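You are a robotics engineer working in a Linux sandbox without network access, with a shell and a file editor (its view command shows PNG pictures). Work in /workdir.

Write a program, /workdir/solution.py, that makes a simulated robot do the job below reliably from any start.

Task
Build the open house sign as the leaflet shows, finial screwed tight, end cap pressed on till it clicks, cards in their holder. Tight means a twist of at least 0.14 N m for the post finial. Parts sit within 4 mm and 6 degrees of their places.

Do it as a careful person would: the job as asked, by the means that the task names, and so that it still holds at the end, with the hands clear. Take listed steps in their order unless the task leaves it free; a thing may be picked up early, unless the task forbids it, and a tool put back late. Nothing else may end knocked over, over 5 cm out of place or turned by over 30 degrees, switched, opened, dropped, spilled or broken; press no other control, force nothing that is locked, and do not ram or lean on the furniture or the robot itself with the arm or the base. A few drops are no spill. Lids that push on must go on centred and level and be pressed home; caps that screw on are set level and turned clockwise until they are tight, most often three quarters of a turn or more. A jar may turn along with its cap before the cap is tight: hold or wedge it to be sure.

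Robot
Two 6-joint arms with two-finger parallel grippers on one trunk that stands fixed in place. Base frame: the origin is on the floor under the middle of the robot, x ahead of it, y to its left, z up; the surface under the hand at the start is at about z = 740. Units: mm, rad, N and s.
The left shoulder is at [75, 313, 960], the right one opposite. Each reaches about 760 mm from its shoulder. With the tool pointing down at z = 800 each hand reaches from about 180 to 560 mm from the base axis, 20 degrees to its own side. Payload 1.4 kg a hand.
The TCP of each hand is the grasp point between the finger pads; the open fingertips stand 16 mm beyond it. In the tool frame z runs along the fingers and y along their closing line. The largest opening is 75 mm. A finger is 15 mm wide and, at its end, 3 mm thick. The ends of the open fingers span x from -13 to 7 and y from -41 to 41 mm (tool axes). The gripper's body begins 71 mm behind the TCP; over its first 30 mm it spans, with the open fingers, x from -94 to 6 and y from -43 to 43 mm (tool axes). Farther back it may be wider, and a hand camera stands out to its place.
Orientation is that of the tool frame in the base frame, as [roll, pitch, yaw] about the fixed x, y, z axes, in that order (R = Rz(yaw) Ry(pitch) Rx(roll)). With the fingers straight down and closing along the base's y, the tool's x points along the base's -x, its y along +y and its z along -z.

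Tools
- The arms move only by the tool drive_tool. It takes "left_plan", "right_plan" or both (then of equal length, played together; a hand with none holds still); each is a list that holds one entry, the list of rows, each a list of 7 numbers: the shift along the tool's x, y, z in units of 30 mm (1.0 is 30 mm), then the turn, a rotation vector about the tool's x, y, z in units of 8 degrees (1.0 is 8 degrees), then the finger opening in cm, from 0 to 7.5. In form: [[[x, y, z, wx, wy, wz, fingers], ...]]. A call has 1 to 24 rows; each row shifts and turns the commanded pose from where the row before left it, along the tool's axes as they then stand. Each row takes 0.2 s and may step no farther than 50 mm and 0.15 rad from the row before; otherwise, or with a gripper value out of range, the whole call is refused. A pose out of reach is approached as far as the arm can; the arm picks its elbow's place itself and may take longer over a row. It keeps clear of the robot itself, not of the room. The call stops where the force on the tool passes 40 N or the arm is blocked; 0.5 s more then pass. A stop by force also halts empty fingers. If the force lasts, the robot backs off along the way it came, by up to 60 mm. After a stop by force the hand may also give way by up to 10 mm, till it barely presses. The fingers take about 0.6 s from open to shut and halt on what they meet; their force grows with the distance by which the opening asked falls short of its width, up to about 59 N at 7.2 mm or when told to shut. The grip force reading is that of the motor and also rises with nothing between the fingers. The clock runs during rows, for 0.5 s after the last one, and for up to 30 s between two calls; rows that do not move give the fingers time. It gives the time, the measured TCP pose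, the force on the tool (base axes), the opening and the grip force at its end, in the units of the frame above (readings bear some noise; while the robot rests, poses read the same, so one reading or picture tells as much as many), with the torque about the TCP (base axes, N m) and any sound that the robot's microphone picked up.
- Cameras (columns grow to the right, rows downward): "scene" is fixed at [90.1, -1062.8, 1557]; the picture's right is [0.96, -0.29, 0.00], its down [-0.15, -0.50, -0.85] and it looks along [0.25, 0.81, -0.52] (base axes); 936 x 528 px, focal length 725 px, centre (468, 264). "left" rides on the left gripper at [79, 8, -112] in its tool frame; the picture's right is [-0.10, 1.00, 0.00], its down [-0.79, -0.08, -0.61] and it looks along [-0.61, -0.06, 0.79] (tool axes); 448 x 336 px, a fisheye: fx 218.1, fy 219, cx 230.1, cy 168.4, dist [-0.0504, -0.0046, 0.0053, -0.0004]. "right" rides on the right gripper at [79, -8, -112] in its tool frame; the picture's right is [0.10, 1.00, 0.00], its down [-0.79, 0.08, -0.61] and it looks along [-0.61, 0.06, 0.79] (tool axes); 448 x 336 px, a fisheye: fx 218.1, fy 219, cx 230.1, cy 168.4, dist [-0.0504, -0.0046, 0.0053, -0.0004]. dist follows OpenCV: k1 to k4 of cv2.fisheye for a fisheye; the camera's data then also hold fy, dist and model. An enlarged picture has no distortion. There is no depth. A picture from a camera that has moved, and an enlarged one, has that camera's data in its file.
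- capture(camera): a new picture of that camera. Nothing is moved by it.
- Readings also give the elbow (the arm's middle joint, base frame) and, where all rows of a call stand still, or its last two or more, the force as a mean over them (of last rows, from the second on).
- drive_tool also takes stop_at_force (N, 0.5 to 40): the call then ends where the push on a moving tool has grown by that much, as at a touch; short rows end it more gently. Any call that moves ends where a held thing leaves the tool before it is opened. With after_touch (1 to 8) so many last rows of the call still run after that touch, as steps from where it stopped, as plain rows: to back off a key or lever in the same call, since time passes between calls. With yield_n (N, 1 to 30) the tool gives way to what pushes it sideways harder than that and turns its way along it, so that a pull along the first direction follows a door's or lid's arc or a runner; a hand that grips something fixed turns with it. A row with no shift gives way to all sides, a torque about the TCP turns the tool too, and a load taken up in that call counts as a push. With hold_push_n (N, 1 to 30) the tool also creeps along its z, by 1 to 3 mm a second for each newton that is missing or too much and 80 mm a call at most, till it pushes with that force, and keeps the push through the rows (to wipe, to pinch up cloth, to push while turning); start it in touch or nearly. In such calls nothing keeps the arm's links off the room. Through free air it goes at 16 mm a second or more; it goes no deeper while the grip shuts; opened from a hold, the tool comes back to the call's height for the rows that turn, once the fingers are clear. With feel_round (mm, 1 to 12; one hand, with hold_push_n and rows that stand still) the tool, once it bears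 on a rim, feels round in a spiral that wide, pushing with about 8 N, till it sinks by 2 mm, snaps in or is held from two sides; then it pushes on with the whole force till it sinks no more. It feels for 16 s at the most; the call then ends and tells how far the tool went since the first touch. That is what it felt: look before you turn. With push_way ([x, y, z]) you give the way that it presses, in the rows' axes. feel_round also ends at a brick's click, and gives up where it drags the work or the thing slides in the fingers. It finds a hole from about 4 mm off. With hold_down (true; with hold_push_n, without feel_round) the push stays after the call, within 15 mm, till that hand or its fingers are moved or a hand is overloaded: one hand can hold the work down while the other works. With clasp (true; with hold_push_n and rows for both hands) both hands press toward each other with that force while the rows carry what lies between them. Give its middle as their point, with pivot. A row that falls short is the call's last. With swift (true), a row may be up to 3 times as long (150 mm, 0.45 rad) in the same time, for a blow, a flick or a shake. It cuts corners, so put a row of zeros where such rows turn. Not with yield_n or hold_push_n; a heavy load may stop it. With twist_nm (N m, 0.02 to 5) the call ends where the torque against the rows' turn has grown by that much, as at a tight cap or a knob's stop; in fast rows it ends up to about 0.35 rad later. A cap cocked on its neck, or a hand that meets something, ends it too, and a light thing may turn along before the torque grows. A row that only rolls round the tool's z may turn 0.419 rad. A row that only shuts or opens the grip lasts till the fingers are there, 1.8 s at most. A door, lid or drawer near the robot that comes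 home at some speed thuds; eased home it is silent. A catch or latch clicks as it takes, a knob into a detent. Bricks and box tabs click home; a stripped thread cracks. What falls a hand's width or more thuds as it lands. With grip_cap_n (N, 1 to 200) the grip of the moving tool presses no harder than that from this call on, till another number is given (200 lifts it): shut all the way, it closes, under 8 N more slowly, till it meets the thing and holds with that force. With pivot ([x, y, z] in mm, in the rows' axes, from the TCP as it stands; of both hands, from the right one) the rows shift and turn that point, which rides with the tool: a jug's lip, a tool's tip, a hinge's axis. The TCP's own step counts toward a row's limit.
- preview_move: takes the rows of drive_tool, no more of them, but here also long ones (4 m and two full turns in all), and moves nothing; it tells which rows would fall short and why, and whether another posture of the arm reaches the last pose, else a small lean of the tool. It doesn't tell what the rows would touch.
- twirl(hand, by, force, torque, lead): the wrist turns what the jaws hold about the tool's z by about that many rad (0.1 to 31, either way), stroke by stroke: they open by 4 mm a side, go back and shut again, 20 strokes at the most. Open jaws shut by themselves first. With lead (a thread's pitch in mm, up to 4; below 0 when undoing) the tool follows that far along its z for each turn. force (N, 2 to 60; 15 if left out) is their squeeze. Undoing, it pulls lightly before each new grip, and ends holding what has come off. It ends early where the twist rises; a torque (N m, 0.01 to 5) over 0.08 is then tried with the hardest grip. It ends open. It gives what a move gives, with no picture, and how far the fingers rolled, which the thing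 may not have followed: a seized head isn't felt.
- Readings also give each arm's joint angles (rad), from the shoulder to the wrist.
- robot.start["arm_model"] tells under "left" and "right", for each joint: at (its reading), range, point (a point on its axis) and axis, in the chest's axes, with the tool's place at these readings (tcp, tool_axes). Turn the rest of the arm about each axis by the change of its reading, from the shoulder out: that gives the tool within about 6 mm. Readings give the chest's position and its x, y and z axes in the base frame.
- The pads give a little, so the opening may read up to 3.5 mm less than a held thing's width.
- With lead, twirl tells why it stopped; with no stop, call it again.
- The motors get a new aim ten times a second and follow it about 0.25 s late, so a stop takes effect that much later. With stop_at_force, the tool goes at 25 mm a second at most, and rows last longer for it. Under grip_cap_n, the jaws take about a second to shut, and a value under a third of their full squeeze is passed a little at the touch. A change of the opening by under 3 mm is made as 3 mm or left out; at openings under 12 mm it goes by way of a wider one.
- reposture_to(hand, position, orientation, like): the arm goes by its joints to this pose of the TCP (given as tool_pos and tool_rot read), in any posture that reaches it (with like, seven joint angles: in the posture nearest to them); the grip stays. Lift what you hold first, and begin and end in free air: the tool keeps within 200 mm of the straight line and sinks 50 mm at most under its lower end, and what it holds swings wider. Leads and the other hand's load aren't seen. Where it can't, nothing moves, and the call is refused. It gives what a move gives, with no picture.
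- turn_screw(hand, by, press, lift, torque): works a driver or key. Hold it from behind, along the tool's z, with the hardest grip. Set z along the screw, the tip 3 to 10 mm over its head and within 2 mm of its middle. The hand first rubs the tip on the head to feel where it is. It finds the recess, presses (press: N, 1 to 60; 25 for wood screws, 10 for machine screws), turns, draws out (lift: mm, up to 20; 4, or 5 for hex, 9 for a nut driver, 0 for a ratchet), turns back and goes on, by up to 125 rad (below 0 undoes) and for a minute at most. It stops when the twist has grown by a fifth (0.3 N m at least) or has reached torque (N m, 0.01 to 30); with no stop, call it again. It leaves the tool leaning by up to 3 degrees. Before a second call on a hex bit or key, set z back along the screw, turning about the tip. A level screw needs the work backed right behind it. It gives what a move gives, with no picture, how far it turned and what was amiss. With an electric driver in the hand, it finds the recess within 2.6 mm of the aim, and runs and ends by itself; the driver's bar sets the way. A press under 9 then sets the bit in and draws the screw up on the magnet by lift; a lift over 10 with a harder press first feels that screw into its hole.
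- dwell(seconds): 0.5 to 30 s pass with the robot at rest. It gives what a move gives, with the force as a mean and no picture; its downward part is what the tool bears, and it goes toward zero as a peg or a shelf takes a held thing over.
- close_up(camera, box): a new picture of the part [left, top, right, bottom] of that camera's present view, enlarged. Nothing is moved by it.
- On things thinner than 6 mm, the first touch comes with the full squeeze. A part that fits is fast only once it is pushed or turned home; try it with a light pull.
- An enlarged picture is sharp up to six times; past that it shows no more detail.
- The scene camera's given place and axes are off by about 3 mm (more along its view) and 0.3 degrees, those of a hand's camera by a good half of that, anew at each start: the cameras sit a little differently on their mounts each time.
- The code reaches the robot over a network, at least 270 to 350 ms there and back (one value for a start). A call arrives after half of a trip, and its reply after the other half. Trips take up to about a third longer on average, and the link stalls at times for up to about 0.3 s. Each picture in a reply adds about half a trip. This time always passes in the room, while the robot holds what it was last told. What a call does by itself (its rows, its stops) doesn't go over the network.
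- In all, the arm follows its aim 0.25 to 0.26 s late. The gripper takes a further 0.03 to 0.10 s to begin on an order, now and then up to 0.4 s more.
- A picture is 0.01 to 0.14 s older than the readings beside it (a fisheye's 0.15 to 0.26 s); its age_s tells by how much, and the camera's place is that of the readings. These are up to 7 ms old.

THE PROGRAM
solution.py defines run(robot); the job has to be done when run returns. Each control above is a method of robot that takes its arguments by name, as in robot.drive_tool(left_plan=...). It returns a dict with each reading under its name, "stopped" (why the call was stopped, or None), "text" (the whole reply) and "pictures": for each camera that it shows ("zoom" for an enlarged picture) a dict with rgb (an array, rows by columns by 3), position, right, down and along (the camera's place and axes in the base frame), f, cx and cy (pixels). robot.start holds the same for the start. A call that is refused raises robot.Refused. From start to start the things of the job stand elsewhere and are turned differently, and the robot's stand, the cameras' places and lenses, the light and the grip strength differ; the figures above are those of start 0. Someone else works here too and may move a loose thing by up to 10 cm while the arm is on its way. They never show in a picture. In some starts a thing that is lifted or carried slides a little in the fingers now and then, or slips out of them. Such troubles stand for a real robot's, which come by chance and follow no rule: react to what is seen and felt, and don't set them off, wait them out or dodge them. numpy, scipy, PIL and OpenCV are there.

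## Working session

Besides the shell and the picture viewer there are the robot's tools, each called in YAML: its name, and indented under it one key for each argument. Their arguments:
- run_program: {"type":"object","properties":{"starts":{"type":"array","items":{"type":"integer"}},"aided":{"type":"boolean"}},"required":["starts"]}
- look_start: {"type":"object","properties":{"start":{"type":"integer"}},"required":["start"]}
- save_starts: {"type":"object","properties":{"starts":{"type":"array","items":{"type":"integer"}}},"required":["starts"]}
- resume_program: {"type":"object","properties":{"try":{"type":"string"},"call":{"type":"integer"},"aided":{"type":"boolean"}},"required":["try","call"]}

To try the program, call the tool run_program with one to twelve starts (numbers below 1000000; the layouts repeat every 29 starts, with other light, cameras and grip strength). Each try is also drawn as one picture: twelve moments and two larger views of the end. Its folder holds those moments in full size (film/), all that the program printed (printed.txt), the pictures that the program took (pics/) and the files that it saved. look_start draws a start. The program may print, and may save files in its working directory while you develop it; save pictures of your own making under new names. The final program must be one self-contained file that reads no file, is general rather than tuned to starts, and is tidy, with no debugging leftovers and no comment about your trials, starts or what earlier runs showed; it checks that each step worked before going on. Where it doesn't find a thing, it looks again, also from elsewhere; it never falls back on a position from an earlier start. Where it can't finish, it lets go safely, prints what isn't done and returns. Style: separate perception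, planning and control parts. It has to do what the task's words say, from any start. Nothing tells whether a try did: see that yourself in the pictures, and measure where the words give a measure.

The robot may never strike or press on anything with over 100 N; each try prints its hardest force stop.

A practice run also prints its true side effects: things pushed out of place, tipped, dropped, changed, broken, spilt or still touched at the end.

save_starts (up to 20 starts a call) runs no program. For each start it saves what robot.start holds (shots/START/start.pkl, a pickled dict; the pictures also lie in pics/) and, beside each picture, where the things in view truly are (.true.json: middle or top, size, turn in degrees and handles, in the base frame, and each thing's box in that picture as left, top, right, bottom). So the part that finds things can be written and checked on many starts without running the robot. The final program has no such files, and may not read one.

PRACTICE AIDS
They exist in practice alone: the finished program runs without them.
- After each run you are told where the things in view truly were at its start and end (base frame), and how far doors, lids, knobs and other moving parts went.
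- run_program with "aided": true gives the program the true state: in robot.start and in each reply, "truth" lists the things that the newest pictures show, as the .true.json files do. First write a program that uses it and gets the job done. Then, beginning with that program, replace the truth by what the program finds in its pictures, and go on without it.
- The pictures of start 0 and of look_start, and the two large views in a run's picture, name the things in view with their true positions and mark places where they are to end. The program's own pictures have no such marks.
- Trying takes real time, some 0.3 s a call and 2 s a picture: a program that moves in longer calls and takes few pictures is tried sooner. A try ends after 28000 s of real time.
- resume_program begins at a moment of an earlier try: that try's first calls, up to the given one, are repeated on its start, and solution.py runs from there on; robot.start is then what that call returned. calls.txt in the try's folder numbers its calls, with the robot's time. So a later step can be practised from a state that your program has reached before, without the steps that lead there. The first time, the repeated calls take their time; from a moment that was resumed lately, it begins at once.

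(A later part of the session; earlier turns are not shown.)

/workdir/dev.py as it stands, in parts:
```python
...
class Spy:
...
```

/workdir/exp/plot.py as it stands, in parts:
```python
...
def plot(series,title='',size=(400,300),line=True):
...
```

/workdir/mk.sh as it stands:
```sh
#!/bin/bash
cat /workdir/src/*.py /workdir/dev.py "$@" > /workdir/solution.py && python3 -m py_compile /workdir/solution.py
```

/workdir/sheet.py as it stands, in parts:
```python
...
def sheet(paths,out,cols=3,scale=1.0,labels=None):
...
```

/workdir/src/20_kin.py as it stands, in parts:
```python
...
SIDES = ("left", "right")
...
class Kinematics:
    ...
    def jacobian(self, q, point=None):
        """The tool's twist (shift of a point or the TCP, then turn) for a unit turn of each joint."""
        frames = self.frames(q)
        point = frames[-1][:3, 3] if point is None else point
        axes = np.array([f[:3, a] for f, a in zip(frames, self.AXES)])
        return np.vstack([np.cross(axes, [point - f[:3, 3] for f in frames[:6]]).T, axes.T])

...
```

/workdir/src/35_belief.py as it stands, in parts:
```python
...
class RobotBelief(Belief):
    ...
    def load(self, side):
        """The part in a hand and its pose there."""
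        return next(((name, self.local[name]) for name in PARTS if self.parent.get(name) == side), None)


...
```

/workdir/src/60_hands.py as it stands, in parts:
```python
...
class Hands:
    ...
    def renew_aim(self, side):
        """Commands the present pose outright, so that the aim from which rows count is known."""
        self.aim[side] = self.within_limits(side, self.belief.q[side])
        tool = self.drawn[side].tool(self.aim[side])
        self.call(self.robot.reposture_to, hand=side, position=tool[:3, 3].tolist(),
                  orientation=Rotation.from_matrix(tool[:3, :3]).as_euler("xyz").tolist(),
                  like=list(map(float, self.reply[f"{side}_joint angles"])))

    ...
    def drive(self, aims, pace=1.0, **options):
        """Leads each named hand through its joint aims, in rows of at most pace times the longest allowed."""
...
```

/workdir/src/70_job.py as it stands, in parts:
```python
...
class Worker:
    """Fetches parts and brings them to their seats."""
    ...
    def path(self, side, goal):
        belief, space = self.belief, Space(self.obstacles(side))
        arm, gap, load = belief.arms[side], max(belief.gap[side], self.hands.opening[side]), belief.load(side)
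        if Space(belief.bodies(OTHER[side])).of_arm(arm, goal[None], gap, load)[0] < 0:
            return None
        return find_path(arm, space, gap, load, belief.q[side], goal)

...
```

View /workdir/v/a.png

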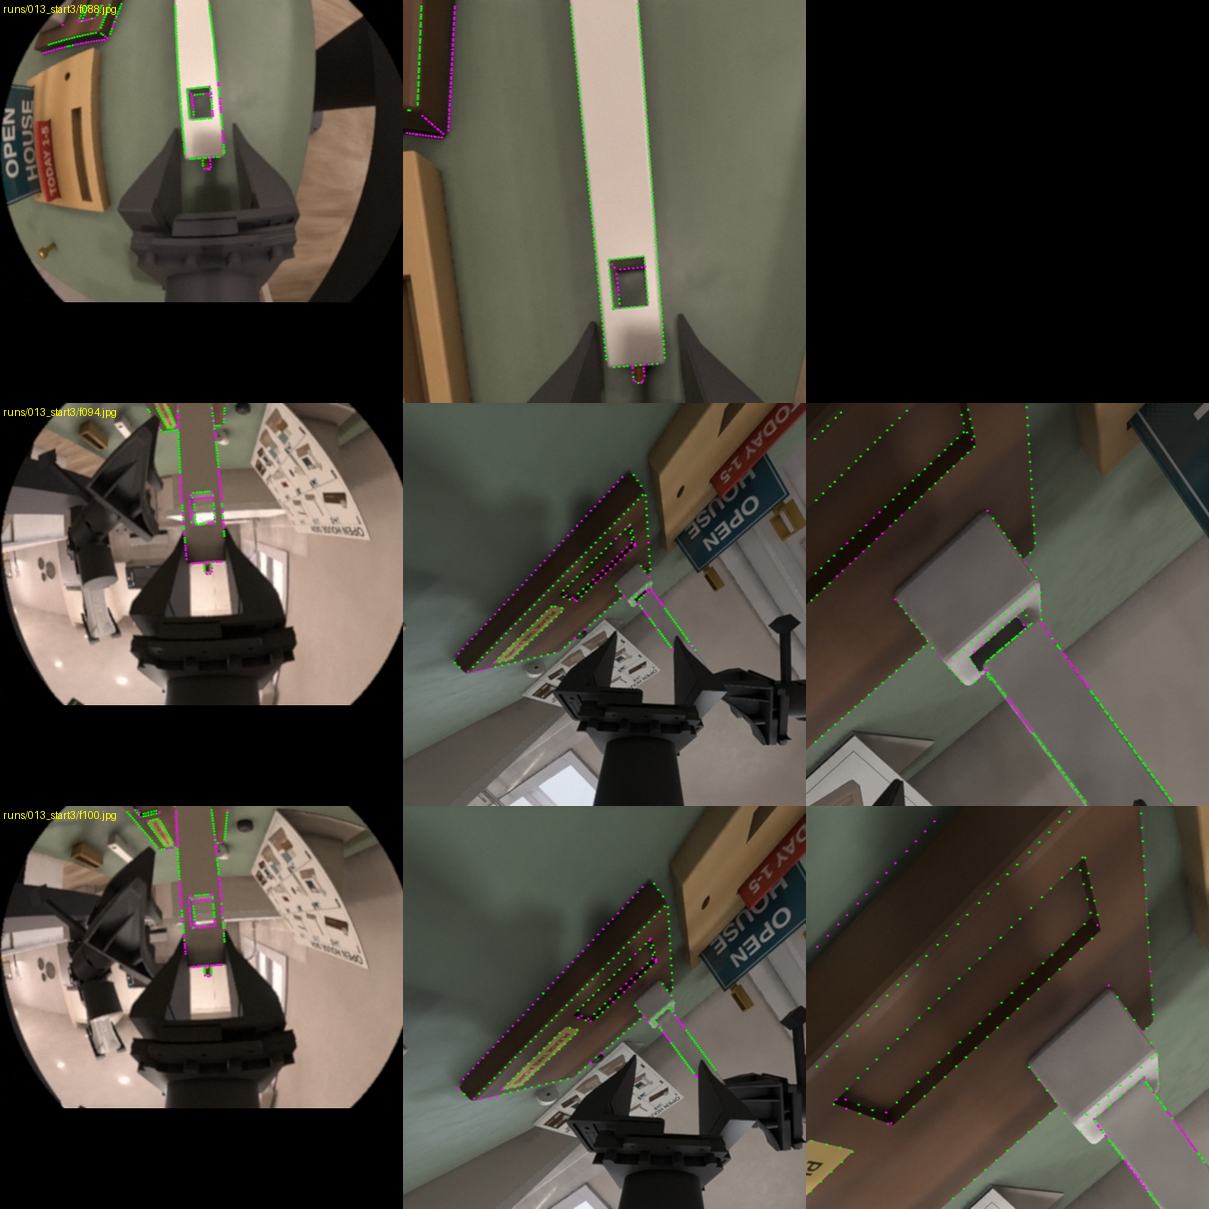

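```bash
cd /workdir && cat > exp/r2.py <<'E'
def run(robot):
    w=Worker(Spy(robot)); B=w.belief; H=w.hands
    for h in SIDES: H.renew_aim(h)
    Q={'left':np.array([0.1,.55,-.5,.7,-.8,.9]),'right':np.array([0.1,.1,0.,1.1,.3,-.5])}
    H.drive({h:[Q[h]] for h in SIDES}); rng=np.random.default_rng(0); out=[]
    for i in range(150):
        n=1 if i%2 else 4; a0=dict(H.aim); q0=dict(B.q)
        A={h:B.q[h]+rng.uniform(-1,1,6)*np.array([6,10,10,24,22,24])/1000 for h in SIDES}
        H.drive({h:[*np.linspace(a0[h],A[h],n+1)[1:],A[h]] for h in SIDES})
        out.append([(n,a0[h],q0[h],A[h],B.q[h],H.drawn[h].jacobian(B.q[h]).T@np.r_[np.array(H.reply[h+'_contact_force'])/1000,H.reply[h+'_torque']]) for h in SIDES])
    pickle.dump(out,open('out.pkl','wb'))
E
./mk.sh exp/r2.py; cat exp/plot.py
```

```text
import numpy as np,cv2
from PIL import Image
def plot(series,title='',size=(400,300),line=True):
    im=np.full((size[1],size[0],3),255,'u1'); A=np.vstack([np.c_[x,y] for x,y in series]); lo,hi=A.min(0),A.max(0); hi=hi+1e-9
    for (x,y),c in zip(series,[(200,0,0),(0,130,0),(0,0,220),(200,120,0),(150,0,150),(0,150,150)]*3):
        P=((np.c_[x,y]-lo)/(hi-lo)*[size[0]-60,-(size[1]-50)]+[45,size[1]-25]).astype(np.int32)
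        if line: cv2.polylines(im,[P],False,c,1,cv2.LINE_AA)
        for p in P: cv2.circle(im,tuple(int(v) for v in p),2,c,-1)
    for t,p in [(f'{lo[1]:.3g}',(0,size[1]-25)),(f'{hi[1]:.3g}',(0,30)),(f'{lo[0]:.3g}',(40,size[1]-5)),(f'{hi[0]:.3g}',(size[0]-50,size[1]-5)),(title,(100,14))]: cv2.putText(im,t,p,0,.42,(0,0,0))
    return Image.fromarray(im)
```

run_program:
  starts: [3,7]
  aided: true

```text
start 3: the program ran to its end; ended at 242 s after 153 calls; force stops 0; side effects: none; picture: runs/014_start3/film.png
truly, at the start (base frame, mm): sign post middle [308.0, 115.0, 754.0], turned -76.0 degrees; sign arm middle [335.0, -188.0, 754.0], turned -94.0 degrees; brass locking peg middle [498.0, 385.0, 760.0], turned 124.0 degrees; hanging sign panel middle [496.0, 221.0, 806.0], turned -78.0 degrees; rider strip middle [450.0, 238.0, 764.0], turned -78.0 degrees; card holder middle [267.0, -99.0, 754.0], turned -95.0 degrees; sales card pack middle [651.0, 265.0, 765.0], turned 27.0 degrees; arm end cap middle [572.0, -108.0, 749.0], turned -145.0 degrees; post finial middle [535.0, -233.0, 755.0], turned -61.0 degrees; sign base middle [470.0, -25.0, 768.0], turned -90.0 degrees; sign parts rack middle [455.0, 212.0, 749.0], turned -78.0 degrees; sign leaflet middle [724.0, -252.0, 873.0], turned -86.0 degrees
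truly, at the end (base frame, mm): sign post middle [308.0, 115.0, 754.0], turned -76.0 degrees; sign arm middle [335.0, -188.0, 754.0], turned -94.0 degrees; brass locking peg middle [498.0, 385.0, 760.0], turned 124.0 degrees; hanging sign panel middle [496.0, 221.0, 806.0], turned -78.0 degrees; rider strip middle [450.0, 238.0, 764.0], turned -78.0 degrees; card holder middle [267.0, -99.0, 754.0], turned -95.0 degrees; sales card pack middle [651.0, 265.0, 765.0], turned 27.0 degrees; arm end cap middle [572.0, -108.0, 749.0], turned -145.0 degrees; post finial middle [535.0, -233.0, 755.0], turned -61.0 degrees; sign parts rack middle [455.0, 212.0, 749.0], turned -78.0 degrees; sign base middle [470.0, -25.0, 768.0], turned -90.0 degrees; sign leaflet middle [724.0, -252.0, 873.0], turned -86.0 degrees
truly, parts that move: back door lever turns from 0 (shut) to 40 (open) degrees: -0 at the start, -0 to -0 on the way, -0 at the end

start 7: the program ran to its end; ended at 242 s after 153 calls; force stops 0; side effects: none; picture: runs/014_start7/film.png
truly, at the start (base frame, mm): sign post middle [290.0, 144.0, 754.0], turned -91.0 degrees; sign arm middle [358.0, -130.0, 754.0], turned -82.0 degrees; brass locking peg middle [296.0, 321.0, 760.0], turned 55.0 degrees; hanging sign panel middle [468.0, 267.0, 806.0], turned -97.0 degrees; rider strip middle [429.0, 298.0, 764.0], turned -97.0 degrees; card holder middle [496.0, -323.0, 754.0], turned 78.0 degrees; sales card pack middle [658.0, 108.0, 765.0], turned 18.0 degrees; arm end cap middle [596.0, -40.0, 749.0], turned 20.0 degrees; post finial middle [609.0, -171.0, 755.0], turned 164.0 degrees; sign parts rack middle [426.0, 272.0, 749.0], turned -97.0 degrees; sign base middle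 [470.0, 25.0, 768.0], turned -90.0 degrees
truly, at the end (base frame, mm): sign post middle [290.0, 144.0, 754.0], turned -91.0 degrees; sign arm middle [358.0, -130.0, 754.0], turned -82.0 degrees; brass locking peg middle [296.0, 321.0, 760.0], turned 55.0 degrees; hanging sign panel middle [468.0, 267.0, 806.0], turned -97.0 degrees; rider strip middle [429.0, 298.0, 764.0], turned -97.0 degrees; card holder middle [496.0, -323.0, 754.0], turned 78.0 degrees; sales card pack middle [658.0, 108.0, 765.0], turned 18.0 degrees; arm end cap middle [596.0, -40.0, 749.0], turned 20.0 degrees; post finial middle [609.0, -171.0, 755.0], turned 164.0 degrees; sign parts rack middle [426.0, 272.0, 749.0], turned -97.0 degrees; sign leaflet middle [752.0, -266.0, 873.0], turned -91.0 degrees; sign base middle [470.0, 25.0, 768.0], turned -90.0 degrees
```

```bash
cd /workdir && cat > exp/a6.py <<'E'
import sys; sys.path[:0]=['/workdir','/workdir/exp']
import pickle,numpy as np
from plot import plot; from sheet import sheet
np.set_printoptions(precision=2,suppress=True,linewidth=200)
ims=[]
for s in (3,7):
  o=pickle.load(open(f'runs/014_start{s}/out.pkl','rb'))
  for h in (0,1):
    n,a0,q0,a1,q1,t=[np.array([r[h][k] for r in o]) for k in range(6)]
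    if (s,h)!=(7,1):
      for j in range(6): ims.append(plot([(((a1-q0)[n==k,j])*1e3,(q1-q0)[n==k,j]*1e3) for k in (1,4)],f's{s} h{h} j{j+1}',(320,280),False))
    print('K',np.array([-np.polyfit((a1-q1)[:,j],t[:,j],1)[0] for j in range(6)]),np.array([np.corrcoef((a1-q1)[:,j],t[:,j])[0,1] for j in range(6)]))
sheet(ims,'v/a.png',6,1,['']*30)
E
python3 exp/a6.py
```

```text
K [275.19  56.51 -21.12   6.59   8.14  -1.83] [-0.81 -0.24  0.33 -0.13 -0.4   0.12]
K [ -0.67  32.62 -25.7   21.48   3.3    1.9 ] [ 0.   -0.28  0.12 -0.23 -0.29 -0.19]
K [  0.87  47.85 -61.03  14.83   3.22   4.03] [-0.   -0.27  0.32 -0.18 -0.16 -0.2 ]
K [-9.96 23.06 -8.73  8.02  3.91  3.35] [ 0.07 -0.19  0.03 -0.1  -0.29 -0.32]
```

View /workdir/v/a.png

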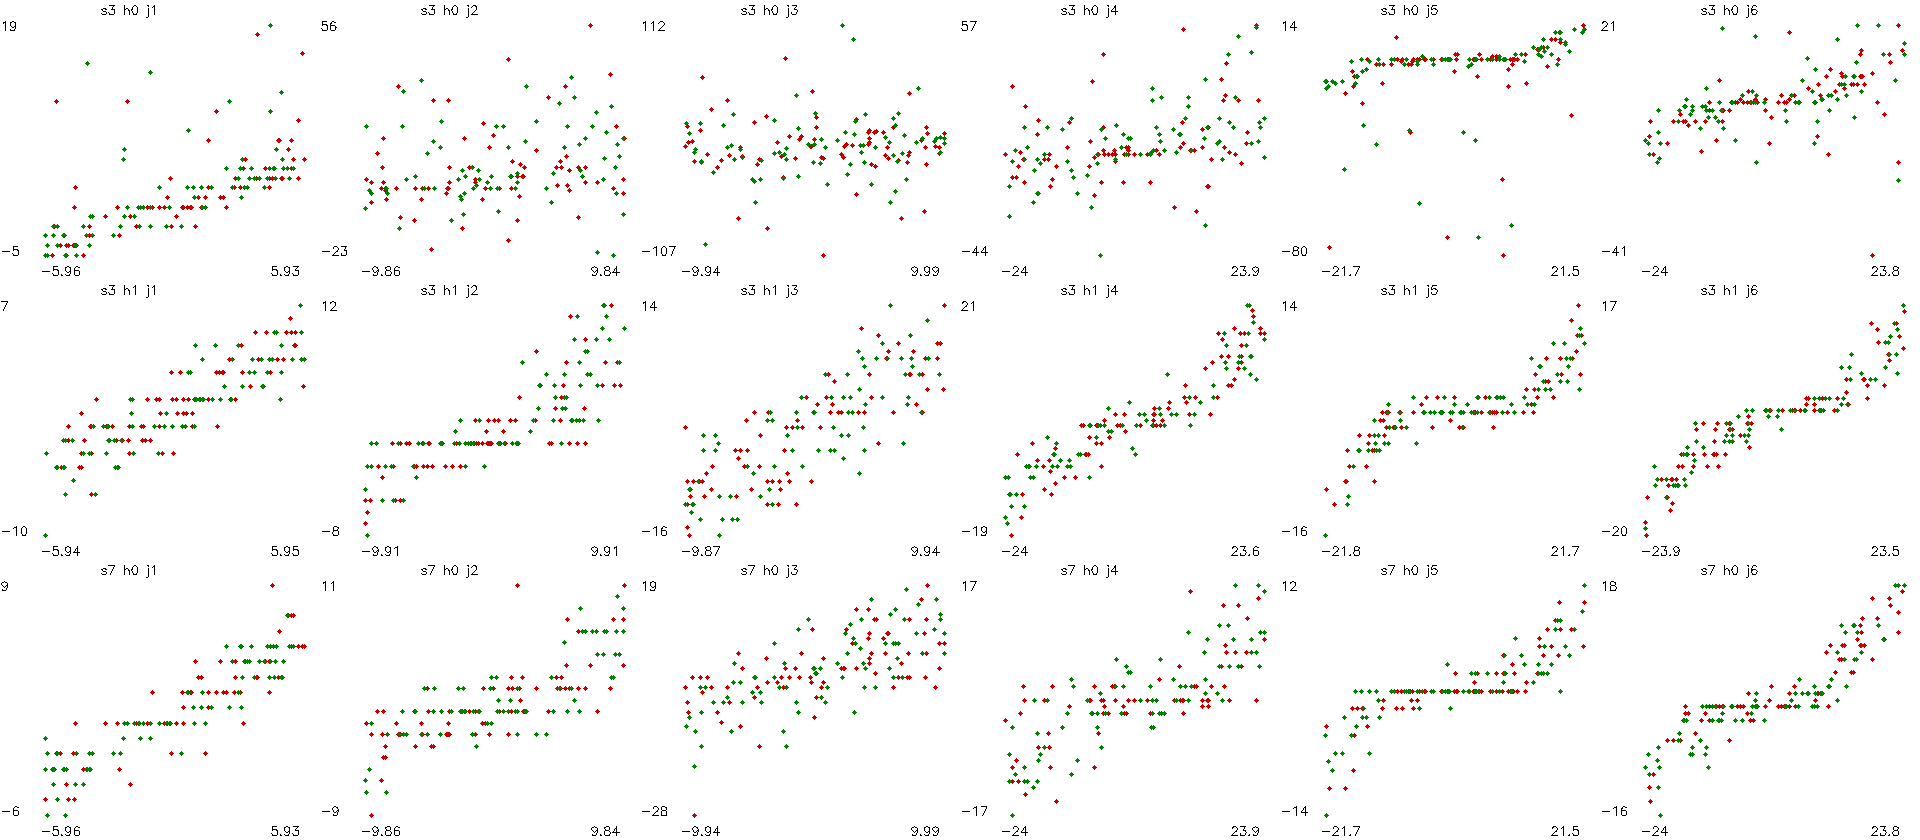

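```bash
cd /workdir && ls && wc -l src/*.py dev.py && cat mk.sh && cat src/00_head.py src/10_shape.py src/15_parts.py
```

```text
__pycache__
dev.py
exp
mk.sh
old
pics
runs
sheet.py
shots
solution.py
src
start0
v
  126 src/00_head.py
  205 src/10_shape.py
  112 src/15_parts.py
  152 src/20_kin.py
  213 src/30_view.py
  194 src/35_belief.py
   68 src/38_eyes.py
   68 src/50_space.py
   81 src/52_path.py
  269 src/55_grasp.py
  106 src/60_hands.py
  167 src/70_job.py
   54 dev.py
 1815 total
#!/bin/bash
cat /workdir/src/*.py /workdir/dev.py "$@" > /workdir/solution.py && python3 -m py_compile /workdir/solution.py
"""Builds the open house sign: post, arm, peg, panel, end cap, rider, finial, holder, cards.

The file has five parts: geometry, models, perception, planning and control, followed by the
steps of the job. Lengths are in mm, angles in rad, forces in N; poses are 4 x 4 matrices.
"""
import copy
import functools
import itertools
from dataclasses import dataclass, replace

import cv2
import numpy as np
from scipy import ndimage
from scipy.sparse.csgraph import dijkstra
from scipy.spatial import ConvexHull
from scipy.spatial.transform import Rotation

# ======================================================================================
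# Geometry
# ======================================================================================

X, Y, Z = np.eye(3)
DEG = np.pi / 180


def unit(v):
    v = np.asarray(v, float)
    return v / np.maximum(np.linalg.norm(v, axis=-1, keepdims=True), 1e-12)


def norm(v):
    return np.linalg.norm(v, axis=-1)


def dot(a, b):
    return (a * b).sum(-1)


def rot(vector):
    return Rotation.from_rotvec(np.array(vector, float)).as_matrix()


def rotvec(matrix):
    return Rotation.from_matrix(matrix).as_rotvec()


def pose(position=(0, 0, 0), axes=np.eye(3)):
    position, axes = np.asarray(position, float), np.asarray(axes, float)
    out = np.zeros(np.broadcast_shapes(position.shape[:-1], axes.shape[:-2]) + (4, 4))
    out[..., :3, :3], out[..., :3, 3], out[..., 3, 3] = axes, position, 1
    return out


def inv(frame):
    axes = np.swapaxes(frame[..., :3, :3], -1, -2)
    return pose(-(axes @ frame[..., :3, 3:])[..., 0], axes)


def apply(frame, points):
    """Points given in a frame, in the axes in which that frame is given."""
    points = np.asarray(points, float)
    if frame.ndim == 2:
        return points @ frame[:3, :3].T + frame[:3, 3]
    return points @ np.swapaxes(frame[..., :3, :3], -1, -2) + frame[..., None, :3, 3]


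def shifted(frame, step):
    return pose(step) @ frame


def turned(frame, vector, about=None):
    """The frame turned by a rotation vector about a point (its own origin by default)."""
    about = frame[:3, 3] if about is None else np.asarray(about, float)
    return pose(about, rot(vector)) @ pose(-about) @ frame


def nudged(frame, twist):
    return shifted(turned(frame, twist[3:]), twist[:3])


def difference(goal, frame):
    """The twist by which nudged() takes the frame to the goal."""
    return np.r_[goal[:3, 3] - frame[:3, 3], rotvec(goal[:3, :3] @ frame[:3, :3].T)]


def between(start, end, share):
    return nudged(start, share * difference(end, start))


def swing(a, b):
    """The shortest rotation vector that takes direction a to direction b."""
    normal = np.cross(a, b)
    return unit(normal) * np.arctan2(norm(normal), np.dot(a, b))


def wrap(angle):
    return (angle + np.pi) % (2 * np.pi) - np.pi


def screw(twist):
    """The small motion of a frame for a twist given in its own axes."""
    twist = np.asarray(twist, float)
    return pose(twist[..., :3], rot(twist[..., 3:]))


def unscrew(frame):
    return np.r_[frame[:3, 3], rotvec(frame[:3, :3])]


def adjoint(frame):
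    """Takes a twist in a frame's own axes to the axes in which that frame is given."""
    out = np.kron(np.eye(2), frame[:3, :3])
    out[:3, 3:] = np.cross(frame[:3, 3], frame[:3, :3].T).T
    return out


def spread(mm, degrees):
    """A covariance of twists from standard deviations (one for all axes, or one for each)."""
    return np.diag(np.r_[np.ones(3) * mm, np.ones(3) * degrees * DEG] ** 2)


def in_own_axes(frame, covariance):
    back = np.kron(np.eye(2), frame[:3, :3].T)
    return back @ covariance @ back.T


# ======================================================================================
# Models: shapes
# ======================================================================================

GREEN, WHITE, BROWN, TAN, BRASS, TEAL, RED, BLACK, LABEL, ANY = range(10)


def corners(low, high):
    return np.array(list(itertools.product(*zip(low, high))), float)


def circle(count):
    angles = (np.arange(count) + 0.5) * 2 * np.pi / count
    return np.stack([np.cos(angles), np.sin(angles), 0 * angles], 1)


def carve(low, high, cut_low, cut_high):
    """The boxes that remain of a box when another is cut out of it."""
    if (cut_low >= high).any() or (cut_high <= low).any():
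        return [(low, high)]
    low, high, rest = low.copy(), high.copy(), []
    for k in (2, 0, 1):
        if cut_low[k] > low[k]:
            rest.append((low.copy(), np.where(np.arange(3) == k, cut_low, high)))
            low[k] = cut_low[k]
        if cut_high[k] < high[k]:
            rest.append((np.where(np.arange(3) == k, cut_high, low), high.copy()))
            high[k] = cut_high[k]
    return rest


class Shape:
    """A rigid thing: convex solids, which hide and touch, and points on its edges, which are seen.

    An edge point is a row of: place, tangent, the normals of both faces, fillet radius, edge number.
    """

    STEP = 0.8

    def __init__(self):
        self.planes, self.first, self.paints = np.zeros((0, 4)), [], []
        self.vertices, self.edges = np.zeros((0, 3)), np.zeros((0, 14))
        self.hulls, self.rods, self.domes, self.count = [], [], [], 0

    def solid(self, points, paint):
        planes = np.unique(ConvexHull(points).equations.round(5), axis=0)
        self.first.append(len(self.planes))
        self.planes = np.vstack([self.planes, planes])
        self.paints.append(paint)
        self.hulls.append(np.array(points, float))
        self.vertices = np.vstack([self.vertices, points])
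        self.low, self.high = self.vertices.min(0), self.vertices.max(0)
        self.middle = (self.low + self.high) / 2
        self.radius = norm(self.vertices - self.middle).max()
        return self

    @staticmethod
    def rows(points, tangents, normal_a, normal_b, fillet, number):
        columns = np.broadcast_arrays(points, tangents, normal_a, normal_b)
        return np.hstack([*columns, np.tile([fillet, number], (len(points), 1))])

    def edge(self, points, tangents, normal_a, normal_b, fillet=0.0):
        self.count += 1
        self.edges = np.vstack([self.edges, self.rows(points, tangents, normal_a, normal_b, fillet, self.count)])

    def line(self, start, end, normal_a, normal_b, fillet=0.0):
        way, length = unit(end - start), norm(end - start)
        along = np.arange(fillet + 0.7, length - fillet - 0.5, self.STEP)
        self.edge(start + along[:, None] * way, way, normal_a, normal_b, fillet)

    def block(self, low, high, paint, fillet=0.0, pockets=()):
        """A box; a pocket is a box cut out of it, open where it reaches a face."""
        low, high = np.array(low, float), np.array(high, float)
        boxes, eye = [(low, high)], np.eye(3)
        for cut in [None, *pockets]:
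            ends = np.array([low, high] if cut is None else cut, float)
            for k, a, b in itertools.product(range(3), (0, 1), (0, 1)):
                i, j = (k + 1) % 3, (k + 2) % 3
                open_i, open_j = ends[a, i] == (low, high)[a][i], ends[b, j] == (low, high)[b][j]
                if cut is None or not (open_i and open_j):
                    at = ends[a, i] * eye[i] + ends[b, j] * eye[j]
                    self.line(at + ends[0, k] * eye[k], at + ends[1, k] * eye[k],
                              eye[i] * (1 if open_i == a else -1), eye[j] * (1 if open_j == b else -1),
                              fillet if cut is None else 0.0)
            if cut is not None:
                boxes = [piece for box in boxes for piece in carve(*box, *ends)]
        for box in boxes:
            self.solid(corners(*box), paint)
        return self

    def sticker(self, low, high, paint, normal):
        """A printed rectangle on a face."""
        points = np.unique(corners(low, high), axis=0)
        for a, b in ((0, 1), (1, 3), (3, 2), (2, 0)):
            self.line(points[a], points[b], normal, normal)
        return self.solid(np.vstack([points - 0.2 * normal, points + 0.02 * normal]), paint)

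    def ring(self, frame, radius, normal_a, normal_b, fillet=0.0):
        """A circle round a frame's z; the faces' normals are given as (outward, along z)."""
        out = circle(int(2 * np.pi * radius / self.STEP)) @ frame[:3, :3].T
        axis = frame[:3, 2]
        for arc in np.array_split(out, 4):
            self.edge(frame[:3, 3] + radius * arc, np.cross(axis, arc), normal_a[0] * arc + normal_a[1] * axis,
                      normal_b[0] * arc + normal_b[1] * axis, fillet)
        return self

    def hole(self, at, normal, radius):
        return self.ring(pose(at, rot(swing(Z, normal))), radius, (0, np.sign(normal.sum())), (-1, 0))

    def rod(self, frame, profile, paint, fillet=0.0):
        """A convex turned piece round a frame's z; the profile lists (radius, height) upward."""
        profile = np.array(profile, float)
        steps = unit(np.diff(profile, axis=0))
        normals = [(0, -1), *zip(steps[:, 1], -steps[:, 0]), (0, 1)]
        for k, (radius, height) in enumerate(profile):
            self.ring(frame @ pose(height * Z), radius, normals[k], normals[k + 1], fillet)
            if k and radius == profile[k - 1, 0]:
                self.rods.append((frame, radius, np.arange(profile[k - 1, 1] + 0.7, height - 0.5, self.STEP)))
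        return self.solid(apply(frame, np.vstack([r * circle(14) + h * Z for r, h in profile])), paint)

    def dome(self, centre, radii, paint):
        """An ellipsoid."""
        self.domes.append((np.array(centre, float), np.array(radii, float)))
        globe = [np.cos(a) * circle(12) + np.sin(a) * Z for a in np.linspace(-1.35, 1.35, 7)]
        return self.solid(centre + np.vstack(globe) * radii, paint)

    def wedge(self, points, paint):
        """The convex hull of points, with its sharp edges."""
        hull = ConvexHull(points)
        for a, neighbours in enumerate(hull.neighbors):
            for b in neighbours[neighbours > a]:
                if hull.equations[a, :3] @ hull.equations[b, :3] < 0.9:
                    ends = hull.points[np.intersect1d(hull.simplices[a], hull.simplices[b])]
                    self.line(*ends, hull.equations[a, :3], hull.equations[b, :3])
        return self.solid(hull.points, paint)

    def rims(self, eye):
        """Edge points where the round faces turn away from an eye."""
        rows = []
        for frame, radius, heights in self.rods:
            seen = apply(inv(frame), eye)
            for side in (-1, 1) if norm(seen[:2]) > radius else ():
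                angle = np.arctan2(seen[1], seen[0]) + side * np.arccos(radius / norm(seen[:2]))
                out = frame[:3, :2] @ (np.cos(angle), np.sin(angle))
                points = frame[:3, 3] + radius * out + heights[:, None] * frame[:3, 2]
                sight = unit(eye - points)
                rows.append(self.rows(points, frame[:3, 2], out + sight, out - sight, 0, -1 - len(rows)))
        for centre, radii in self.domes:
            seen = (eye - centre) / radii
            near = min(1 / norm(seen), 1.0)
            around = circle(int(2 * np.pi * radii.max() / self.STEP)) @ rot(swing(Z, unit(seen))).T
            for arc in np.array_split(around, 6):
                out = near * unit(seen) + np.sqrt(1 - near ** 2) * arc
                points, normals = centre + out * radii, unit(out / radii)
                sight = unit(eye - points)
                rows.append(self.rows(points, np.cross(normals, sight), normals + sight, normals - sight, 0,
                                      -1 - len(rows)))
        return rows

    def outline(self, eye):
        """Edge points that face an eye: places as if sharp, true places, tangents, blur and edge numbers."""
        rows = np.vstack([self.edges, *self.rims(eye)])
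        sight = unit(eye - rows[:, :3])
        facing = np.stack([dot(rows[:, 6:9], sight), dot(rows[:, 9:12], sight)])
        keep = facing.max(0) > 0.02
        rows, sight, crease = rows[keep], sight[keep], facing.min(0)[keep] > 0.02
        sharp, tangents, both, fillet = rows[:, :3], rows[:, 3:6], rows[:, 6:9] + rows[:, 9:12], rows[:, 12:13]
        out = unit(np.cross(tangents, sight))
        out = np.where(crease[:, None], unit(both), out * np.sign(dot(out, both))[:, None])
        return sharp, sharp + fillet * (out - both), tangents, fillet[:, 0] * np.where(crease, 0.4, 0.06), rows[:, 13]

    def cast(self, eye, rays):
        """How far unit rays from an eye go till they hit the shape, and the paint there."""
        far, paint = np.full(len(rays), np.inf), np.full(len(rays), ANY)
        with np.errstate(divide="ignore", invalid="ignore"):
            a, b = (self.low - eye) / rays, (self.high - eye) / rays
            near = np.flatnonzero(np.maximum(np.minimum(a, b).max(1), 0) < np.maximum(a, b).min(1))
            if len(near):
                slope = self.planes[:, :3] @ rays[near].T
                cross = -(self.planes[:, :3] @ eye + self.planes[:, 3] + 0.04)[:, None] / slope
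                enter = np.maximum.reduceat(np.where(slope < 0, cross, -np.inf), self.first)
                leave = np.minimum.reduceat(np.where(slope >= 0, cross, np.inf), self.first)
                enter[~((enter < leave) & (enter > 0))] = np.inf
                far[near], paint[near] = enter.min(0), np.array(self.paints)[enter.argmin(0)]
        return far, paint

    def distance(self, points):
        """A lower bound of the distance from points to the shape; below 0 inside it."""
        heights = self.planes[:, :3] @ points.T + self.planes[:, 3:]
        return np.maximum.reduceat(heights, self.first).min(0)

    def skin(self, spacing):
        """Points spread over the shape, corners first; spacing gives their distance at given points."""
        points = [self.vertices]
        for hull in self.hulls:
            for a, b, c in hull[ConvexHull(hull).simplices]:
                for start, end in ((a, b), (b, c), (c, a), (a, (b + c) / 2), (b, (c + a) / 2), (c, (a + b) / 2)):
                    points.append(np.linspace(start, end, int(norm(end - start) / 2) + 2))
        points, kept = np.vstack(points), []
        while len(points):
            kept.append(points[0])
            points = points[norm(points - points[0]) > spacing(points[0])]
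        return np.array(kept)


# ======================================================================================
# Models: the parts of the sign
# ======================================================================================
# A part's frame is as in the finished sign: x along the sign's arm, z up.

TABLE_TOP = 740.0
UPRIGHT, ON_SIDE, ON_END, INVERTED = np.eye(3), rot(X * np.pi / 2), rot(-Y * np.pi / 2), rot(X * np.pi)


@dataclass
class Part:
    """A part's looks, where it may be pinched, and how it joins its host."""

    shape: Shape
    paint: int                 # the colour by which it is found
    symmetry: int              # turns about z that leave it the same
    rests: tuple = (UPRIGHT,)  # ways to stand or lie, the usual one first
    pinches: tuple = ()        # (middle, closing line, width, cost)
    host: str = None
    seat: np.ndarray = None    # its pose in the host's frame
    way: np.ndarray = None     # the way in, in the host's frame
    travel: float = 0.0        # from the first touch to the seat
    nose: tuple = (0, 0, 0)    # the point of the part that enters first
    steady: int = 1            # so many of the rests serve to set it down
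    spare: float = 0.0         # it may be let go this far short of the seat

    @property
    def round(self):
        return self.symmetry > 2

    @property
    def turns(self):
        return pose(axes=rot(np.arange(self.symmetry)[:, None] * Z * 2 * np.pi / self.symmetry))


def make_parts():
    base = Shape().block((-130, -65, 0), (130, 65, 22), BROWN, 3, [((-109.7, -52.7, 17), (-10.3, -25.3, 22))])
    base.block((-108, 2, 18), (-62, 48, 56), WHITE, 3, [((-99.3, 10.7, 18), (-70.7, 39.3, 56))])
    base.sticker((5, -49, 22.5), (115, -31, 22.5), LABEL, Z)
    rack = Shape().block((-80, -65, 0), (80, 65, 18), TAN, 1, [((-70.4, -53.2, 4), (21.3, -38.3, 18))])
    rack.hole((57.5, -30, 18), Z, 4.5)
    leaflet = Shape().wedge([(x, y, z) for x in (-210, 210) for y, z in ((-97, 1), (-95, 0), (50, 265), (52, 264))], WHITE)
    leaflet.solid(np.array([(x, y, z) for x in (-190, 190) for y, z in ((-90, 0), (45, 240), (96, 0))], float), ANY)
    post = Shape().block((-14, -14, 0), (14, 14, 200), WHITE, 1.5, [((-14, -8.25, 150.2), (14, 8.25, 172.5))])
    post.rod(pose(), [(2.9, 200), (2.9, 210), (2, 211)], BRASS)
    arm = Shape().block((-56, -8, -28), (186, 8, 0), WHITE, 1, [((43, -2.85, -8), (130, 2.85, 0)),
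                                                               ((-56, -8, -28), (0, 8, -22))])
    arm.hole((-39.8, 0, 0), Z, 4.1).rod(pose((186, 0, -14), ON_END.T), [(5, 0), (5, 8.6), (3.6, 10)], BRASS)
    arm.line(np.array([-56.0, -8, -22]), np.array([-56.0, 8, -22]), -X, -Z, 1)
    for side in (-Y, Y):
        arm.line(8 * side + (-56, 0, -22), 8 * side + (0, 0, -22), side, -Z, 1)
    arm.edges = arm.edges[arm.distance(arm.edges[:, :3]) < 0.5]
    peg = Shape().rod(pose(), [(2.7, 0), (3.85, 1.3), (3.85, 26)], BRASS).rod(pose(), [(8, 26), (8, 38), (6, 40)], BRASS)
    panel = Shape().block((-65, -2.5, 0), (65, 2.5, 79), TEAL, 0.5)
    for x in (-52, 52):
        panel.block((x - 5, -12.3, 85.7), (x + 5, 12.3, 122.7), BRASS, 1, [((x - 5, -9.15, 88.8), (x + 5, 9.15, 119.7))])
        panel.solid(corners((x - 4, -2.5, 79), (x + 4, 2.5, 85.7)), BRASS)
    cap = Shape().rod(pose(), [(15, 0), (15, 14)], BLACK).dome((0, 0, 14), (15, 15, 4.5), BLACK)
    rider = Shape().block((-42, -2.5, 0), (42, 2.5, 32), RED, 1)
    finial = Shape().rod(pose(), [(16, 0), (16, 11)], WHITE, 0.3).dome((0, 0, 27), (15, 15, 15), WHITE)
    finial.hole((0, 0, 0), -Z, 3.3)
    holder = Shape().block((-49, -13, 0), (49, 13, 28), TAN, 1, [((-45.5, -7.5, 4), (45.5, 7.5, 28))])
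    cards = Shape().block((-44.5, -6.5, 0), (44.5, 6.5, 51), WHITE, 1)
    return {
        "base": Part(base, BROWN, 1),
        "rack": Part(rack, TAN, 1),
        "leaflet": Part(leaflet, WHITE, 1),
        "post": Part(post, WHITE, 2, (ON_END, ON_SIDE),
                     [((0, 0, z), line, 28, abs(z - 100) / 60) for z in (25, 80, 100, 120, 140, 185) for line in (X, Y)],
                     "base", pose((-85, 25, 7)), -Z, 49),
        "arm": Part(arm, WHITE, 1, (UPRIGHT, ON_SIDE, ON_SIDE.T, INVERTED),
                    [((x, 0, -14), line, width, abs(x - 70) / 60) for x in (20, 45, 70, 95, 120, 145, 170)
                     for line, width in ((Y, 16), (Z, 28))],
                    "post", pose((14, 0, 172.3)), -X, 56, (-56, 0, -11)),
        "peg": Part(peg, BRASS, 24, (UPRIGHT, rot(X * 81 * DEG), INVERTED),
                    [((0, 0, 33), Y, 16, 0), ((0, 0, 8), Y, 7.7, 1)],
                    "arm", pose((-39.8, 0, -26)), -Z, 26, spare=10),
        "panel": Part(panel, TEAL, 1, (UPRIGHT, rot(X * 83.5 * DEG), rot(-X * 83.5 * DEG)),
                      [((x, 0, z), Y, width, cost) for x in (-52, 52)
                       for z, width, cost in ((106, 24.6, 0), (65, 5, 0.2), (40, 5, 0.2), (15, 5, 0.4))]
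                      + [((x, y, 104.2), Z, 37, 3) for x in (-52, 52) for y in (-11.5, 11.5)]
                      + [((x, 0, 106), X, 10, 0.5) for x in (-52, 52)] + [((0, 0, 67), Y, 5, 0)],
                      "arm", pose((86.5, 0, -119.7)), -X, 156.5, (-57, 0, 104.2), steady=0),
        "cap": Part(cap, BLACK, 24, (UPRIGHT, ON_SIDE, INVERTED), [((0, 0, 8), Y, 30, 0), ((0, 0, 10), Y, 30, 0.2)],
                    "arm", pose((186, 0, -14), ON_END.T), -X, 10),
        "rider": Part(rider, RED, 1, (UPRIGHT, ON_SIDE, ON_SIDE.T),
                      [((x, 0, 22), Y, 5, abs(x) / 60) for x in (-32, -16, 0, 16, 32)]
                      + [((x, y, 16), Z, 32, 2) for x in (-25, 25) for y in (-4, 4)],
                      "arm", pose((86.5, 0, -8)), -Z, 8, steady=0),
        "finial": Part(finial, WHITE, 24, (rot(X * 93 * DEG), UPRIGHT), [((0, 0, 9), Y, 32, 0), ((0, 0, 28), Y, 30, 2)],
                       "post", pose((0, 0, 200)), -Z, 11, steady=2),
        "holder": Part(holder, TAN, 2, (UPRIGHT, ON_SIDE, INVERTED),
                       [((x, 0, 16), Y, 26, abs(x) / 60) for x in (-36, -18, 0, 18, 36)]
                       + [((x, 0, 14), Z, 28, 1) for x in (-36, 0, 36)],
                       "base", pose((-60, -39, 17)), -Z, 5),
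        "cards": Part(cards, WHITE, 2, (UPRIGHT, ON_SIDE),
                      [((x, 0, 38), Y, 13, abs(x) / 60) for x in (-32, -16, 0, 16, 32)]
                      + [((x, 0, 25.5), Z, 51, 2) for x in (-30, 30)],
                      "holder", pose((0, 0, 4)), -Z, 24),
    }


PARTS = make_parts()
TABLE = (Shape().solid(corners((-400, -1500, 0), (1500, 1500, TABLE_TOP)), GREEN), pose())


def resting(name, rest):
    """The pose of a part that rests on the table with its middle over the origin."""
    shape = PARTS[name].shape
    return pose((TABLE_TOP - ((shape.vertices - shape.middle) @ rest[2]).min()) * Z, rest) @ pose(-shape.middle)
```

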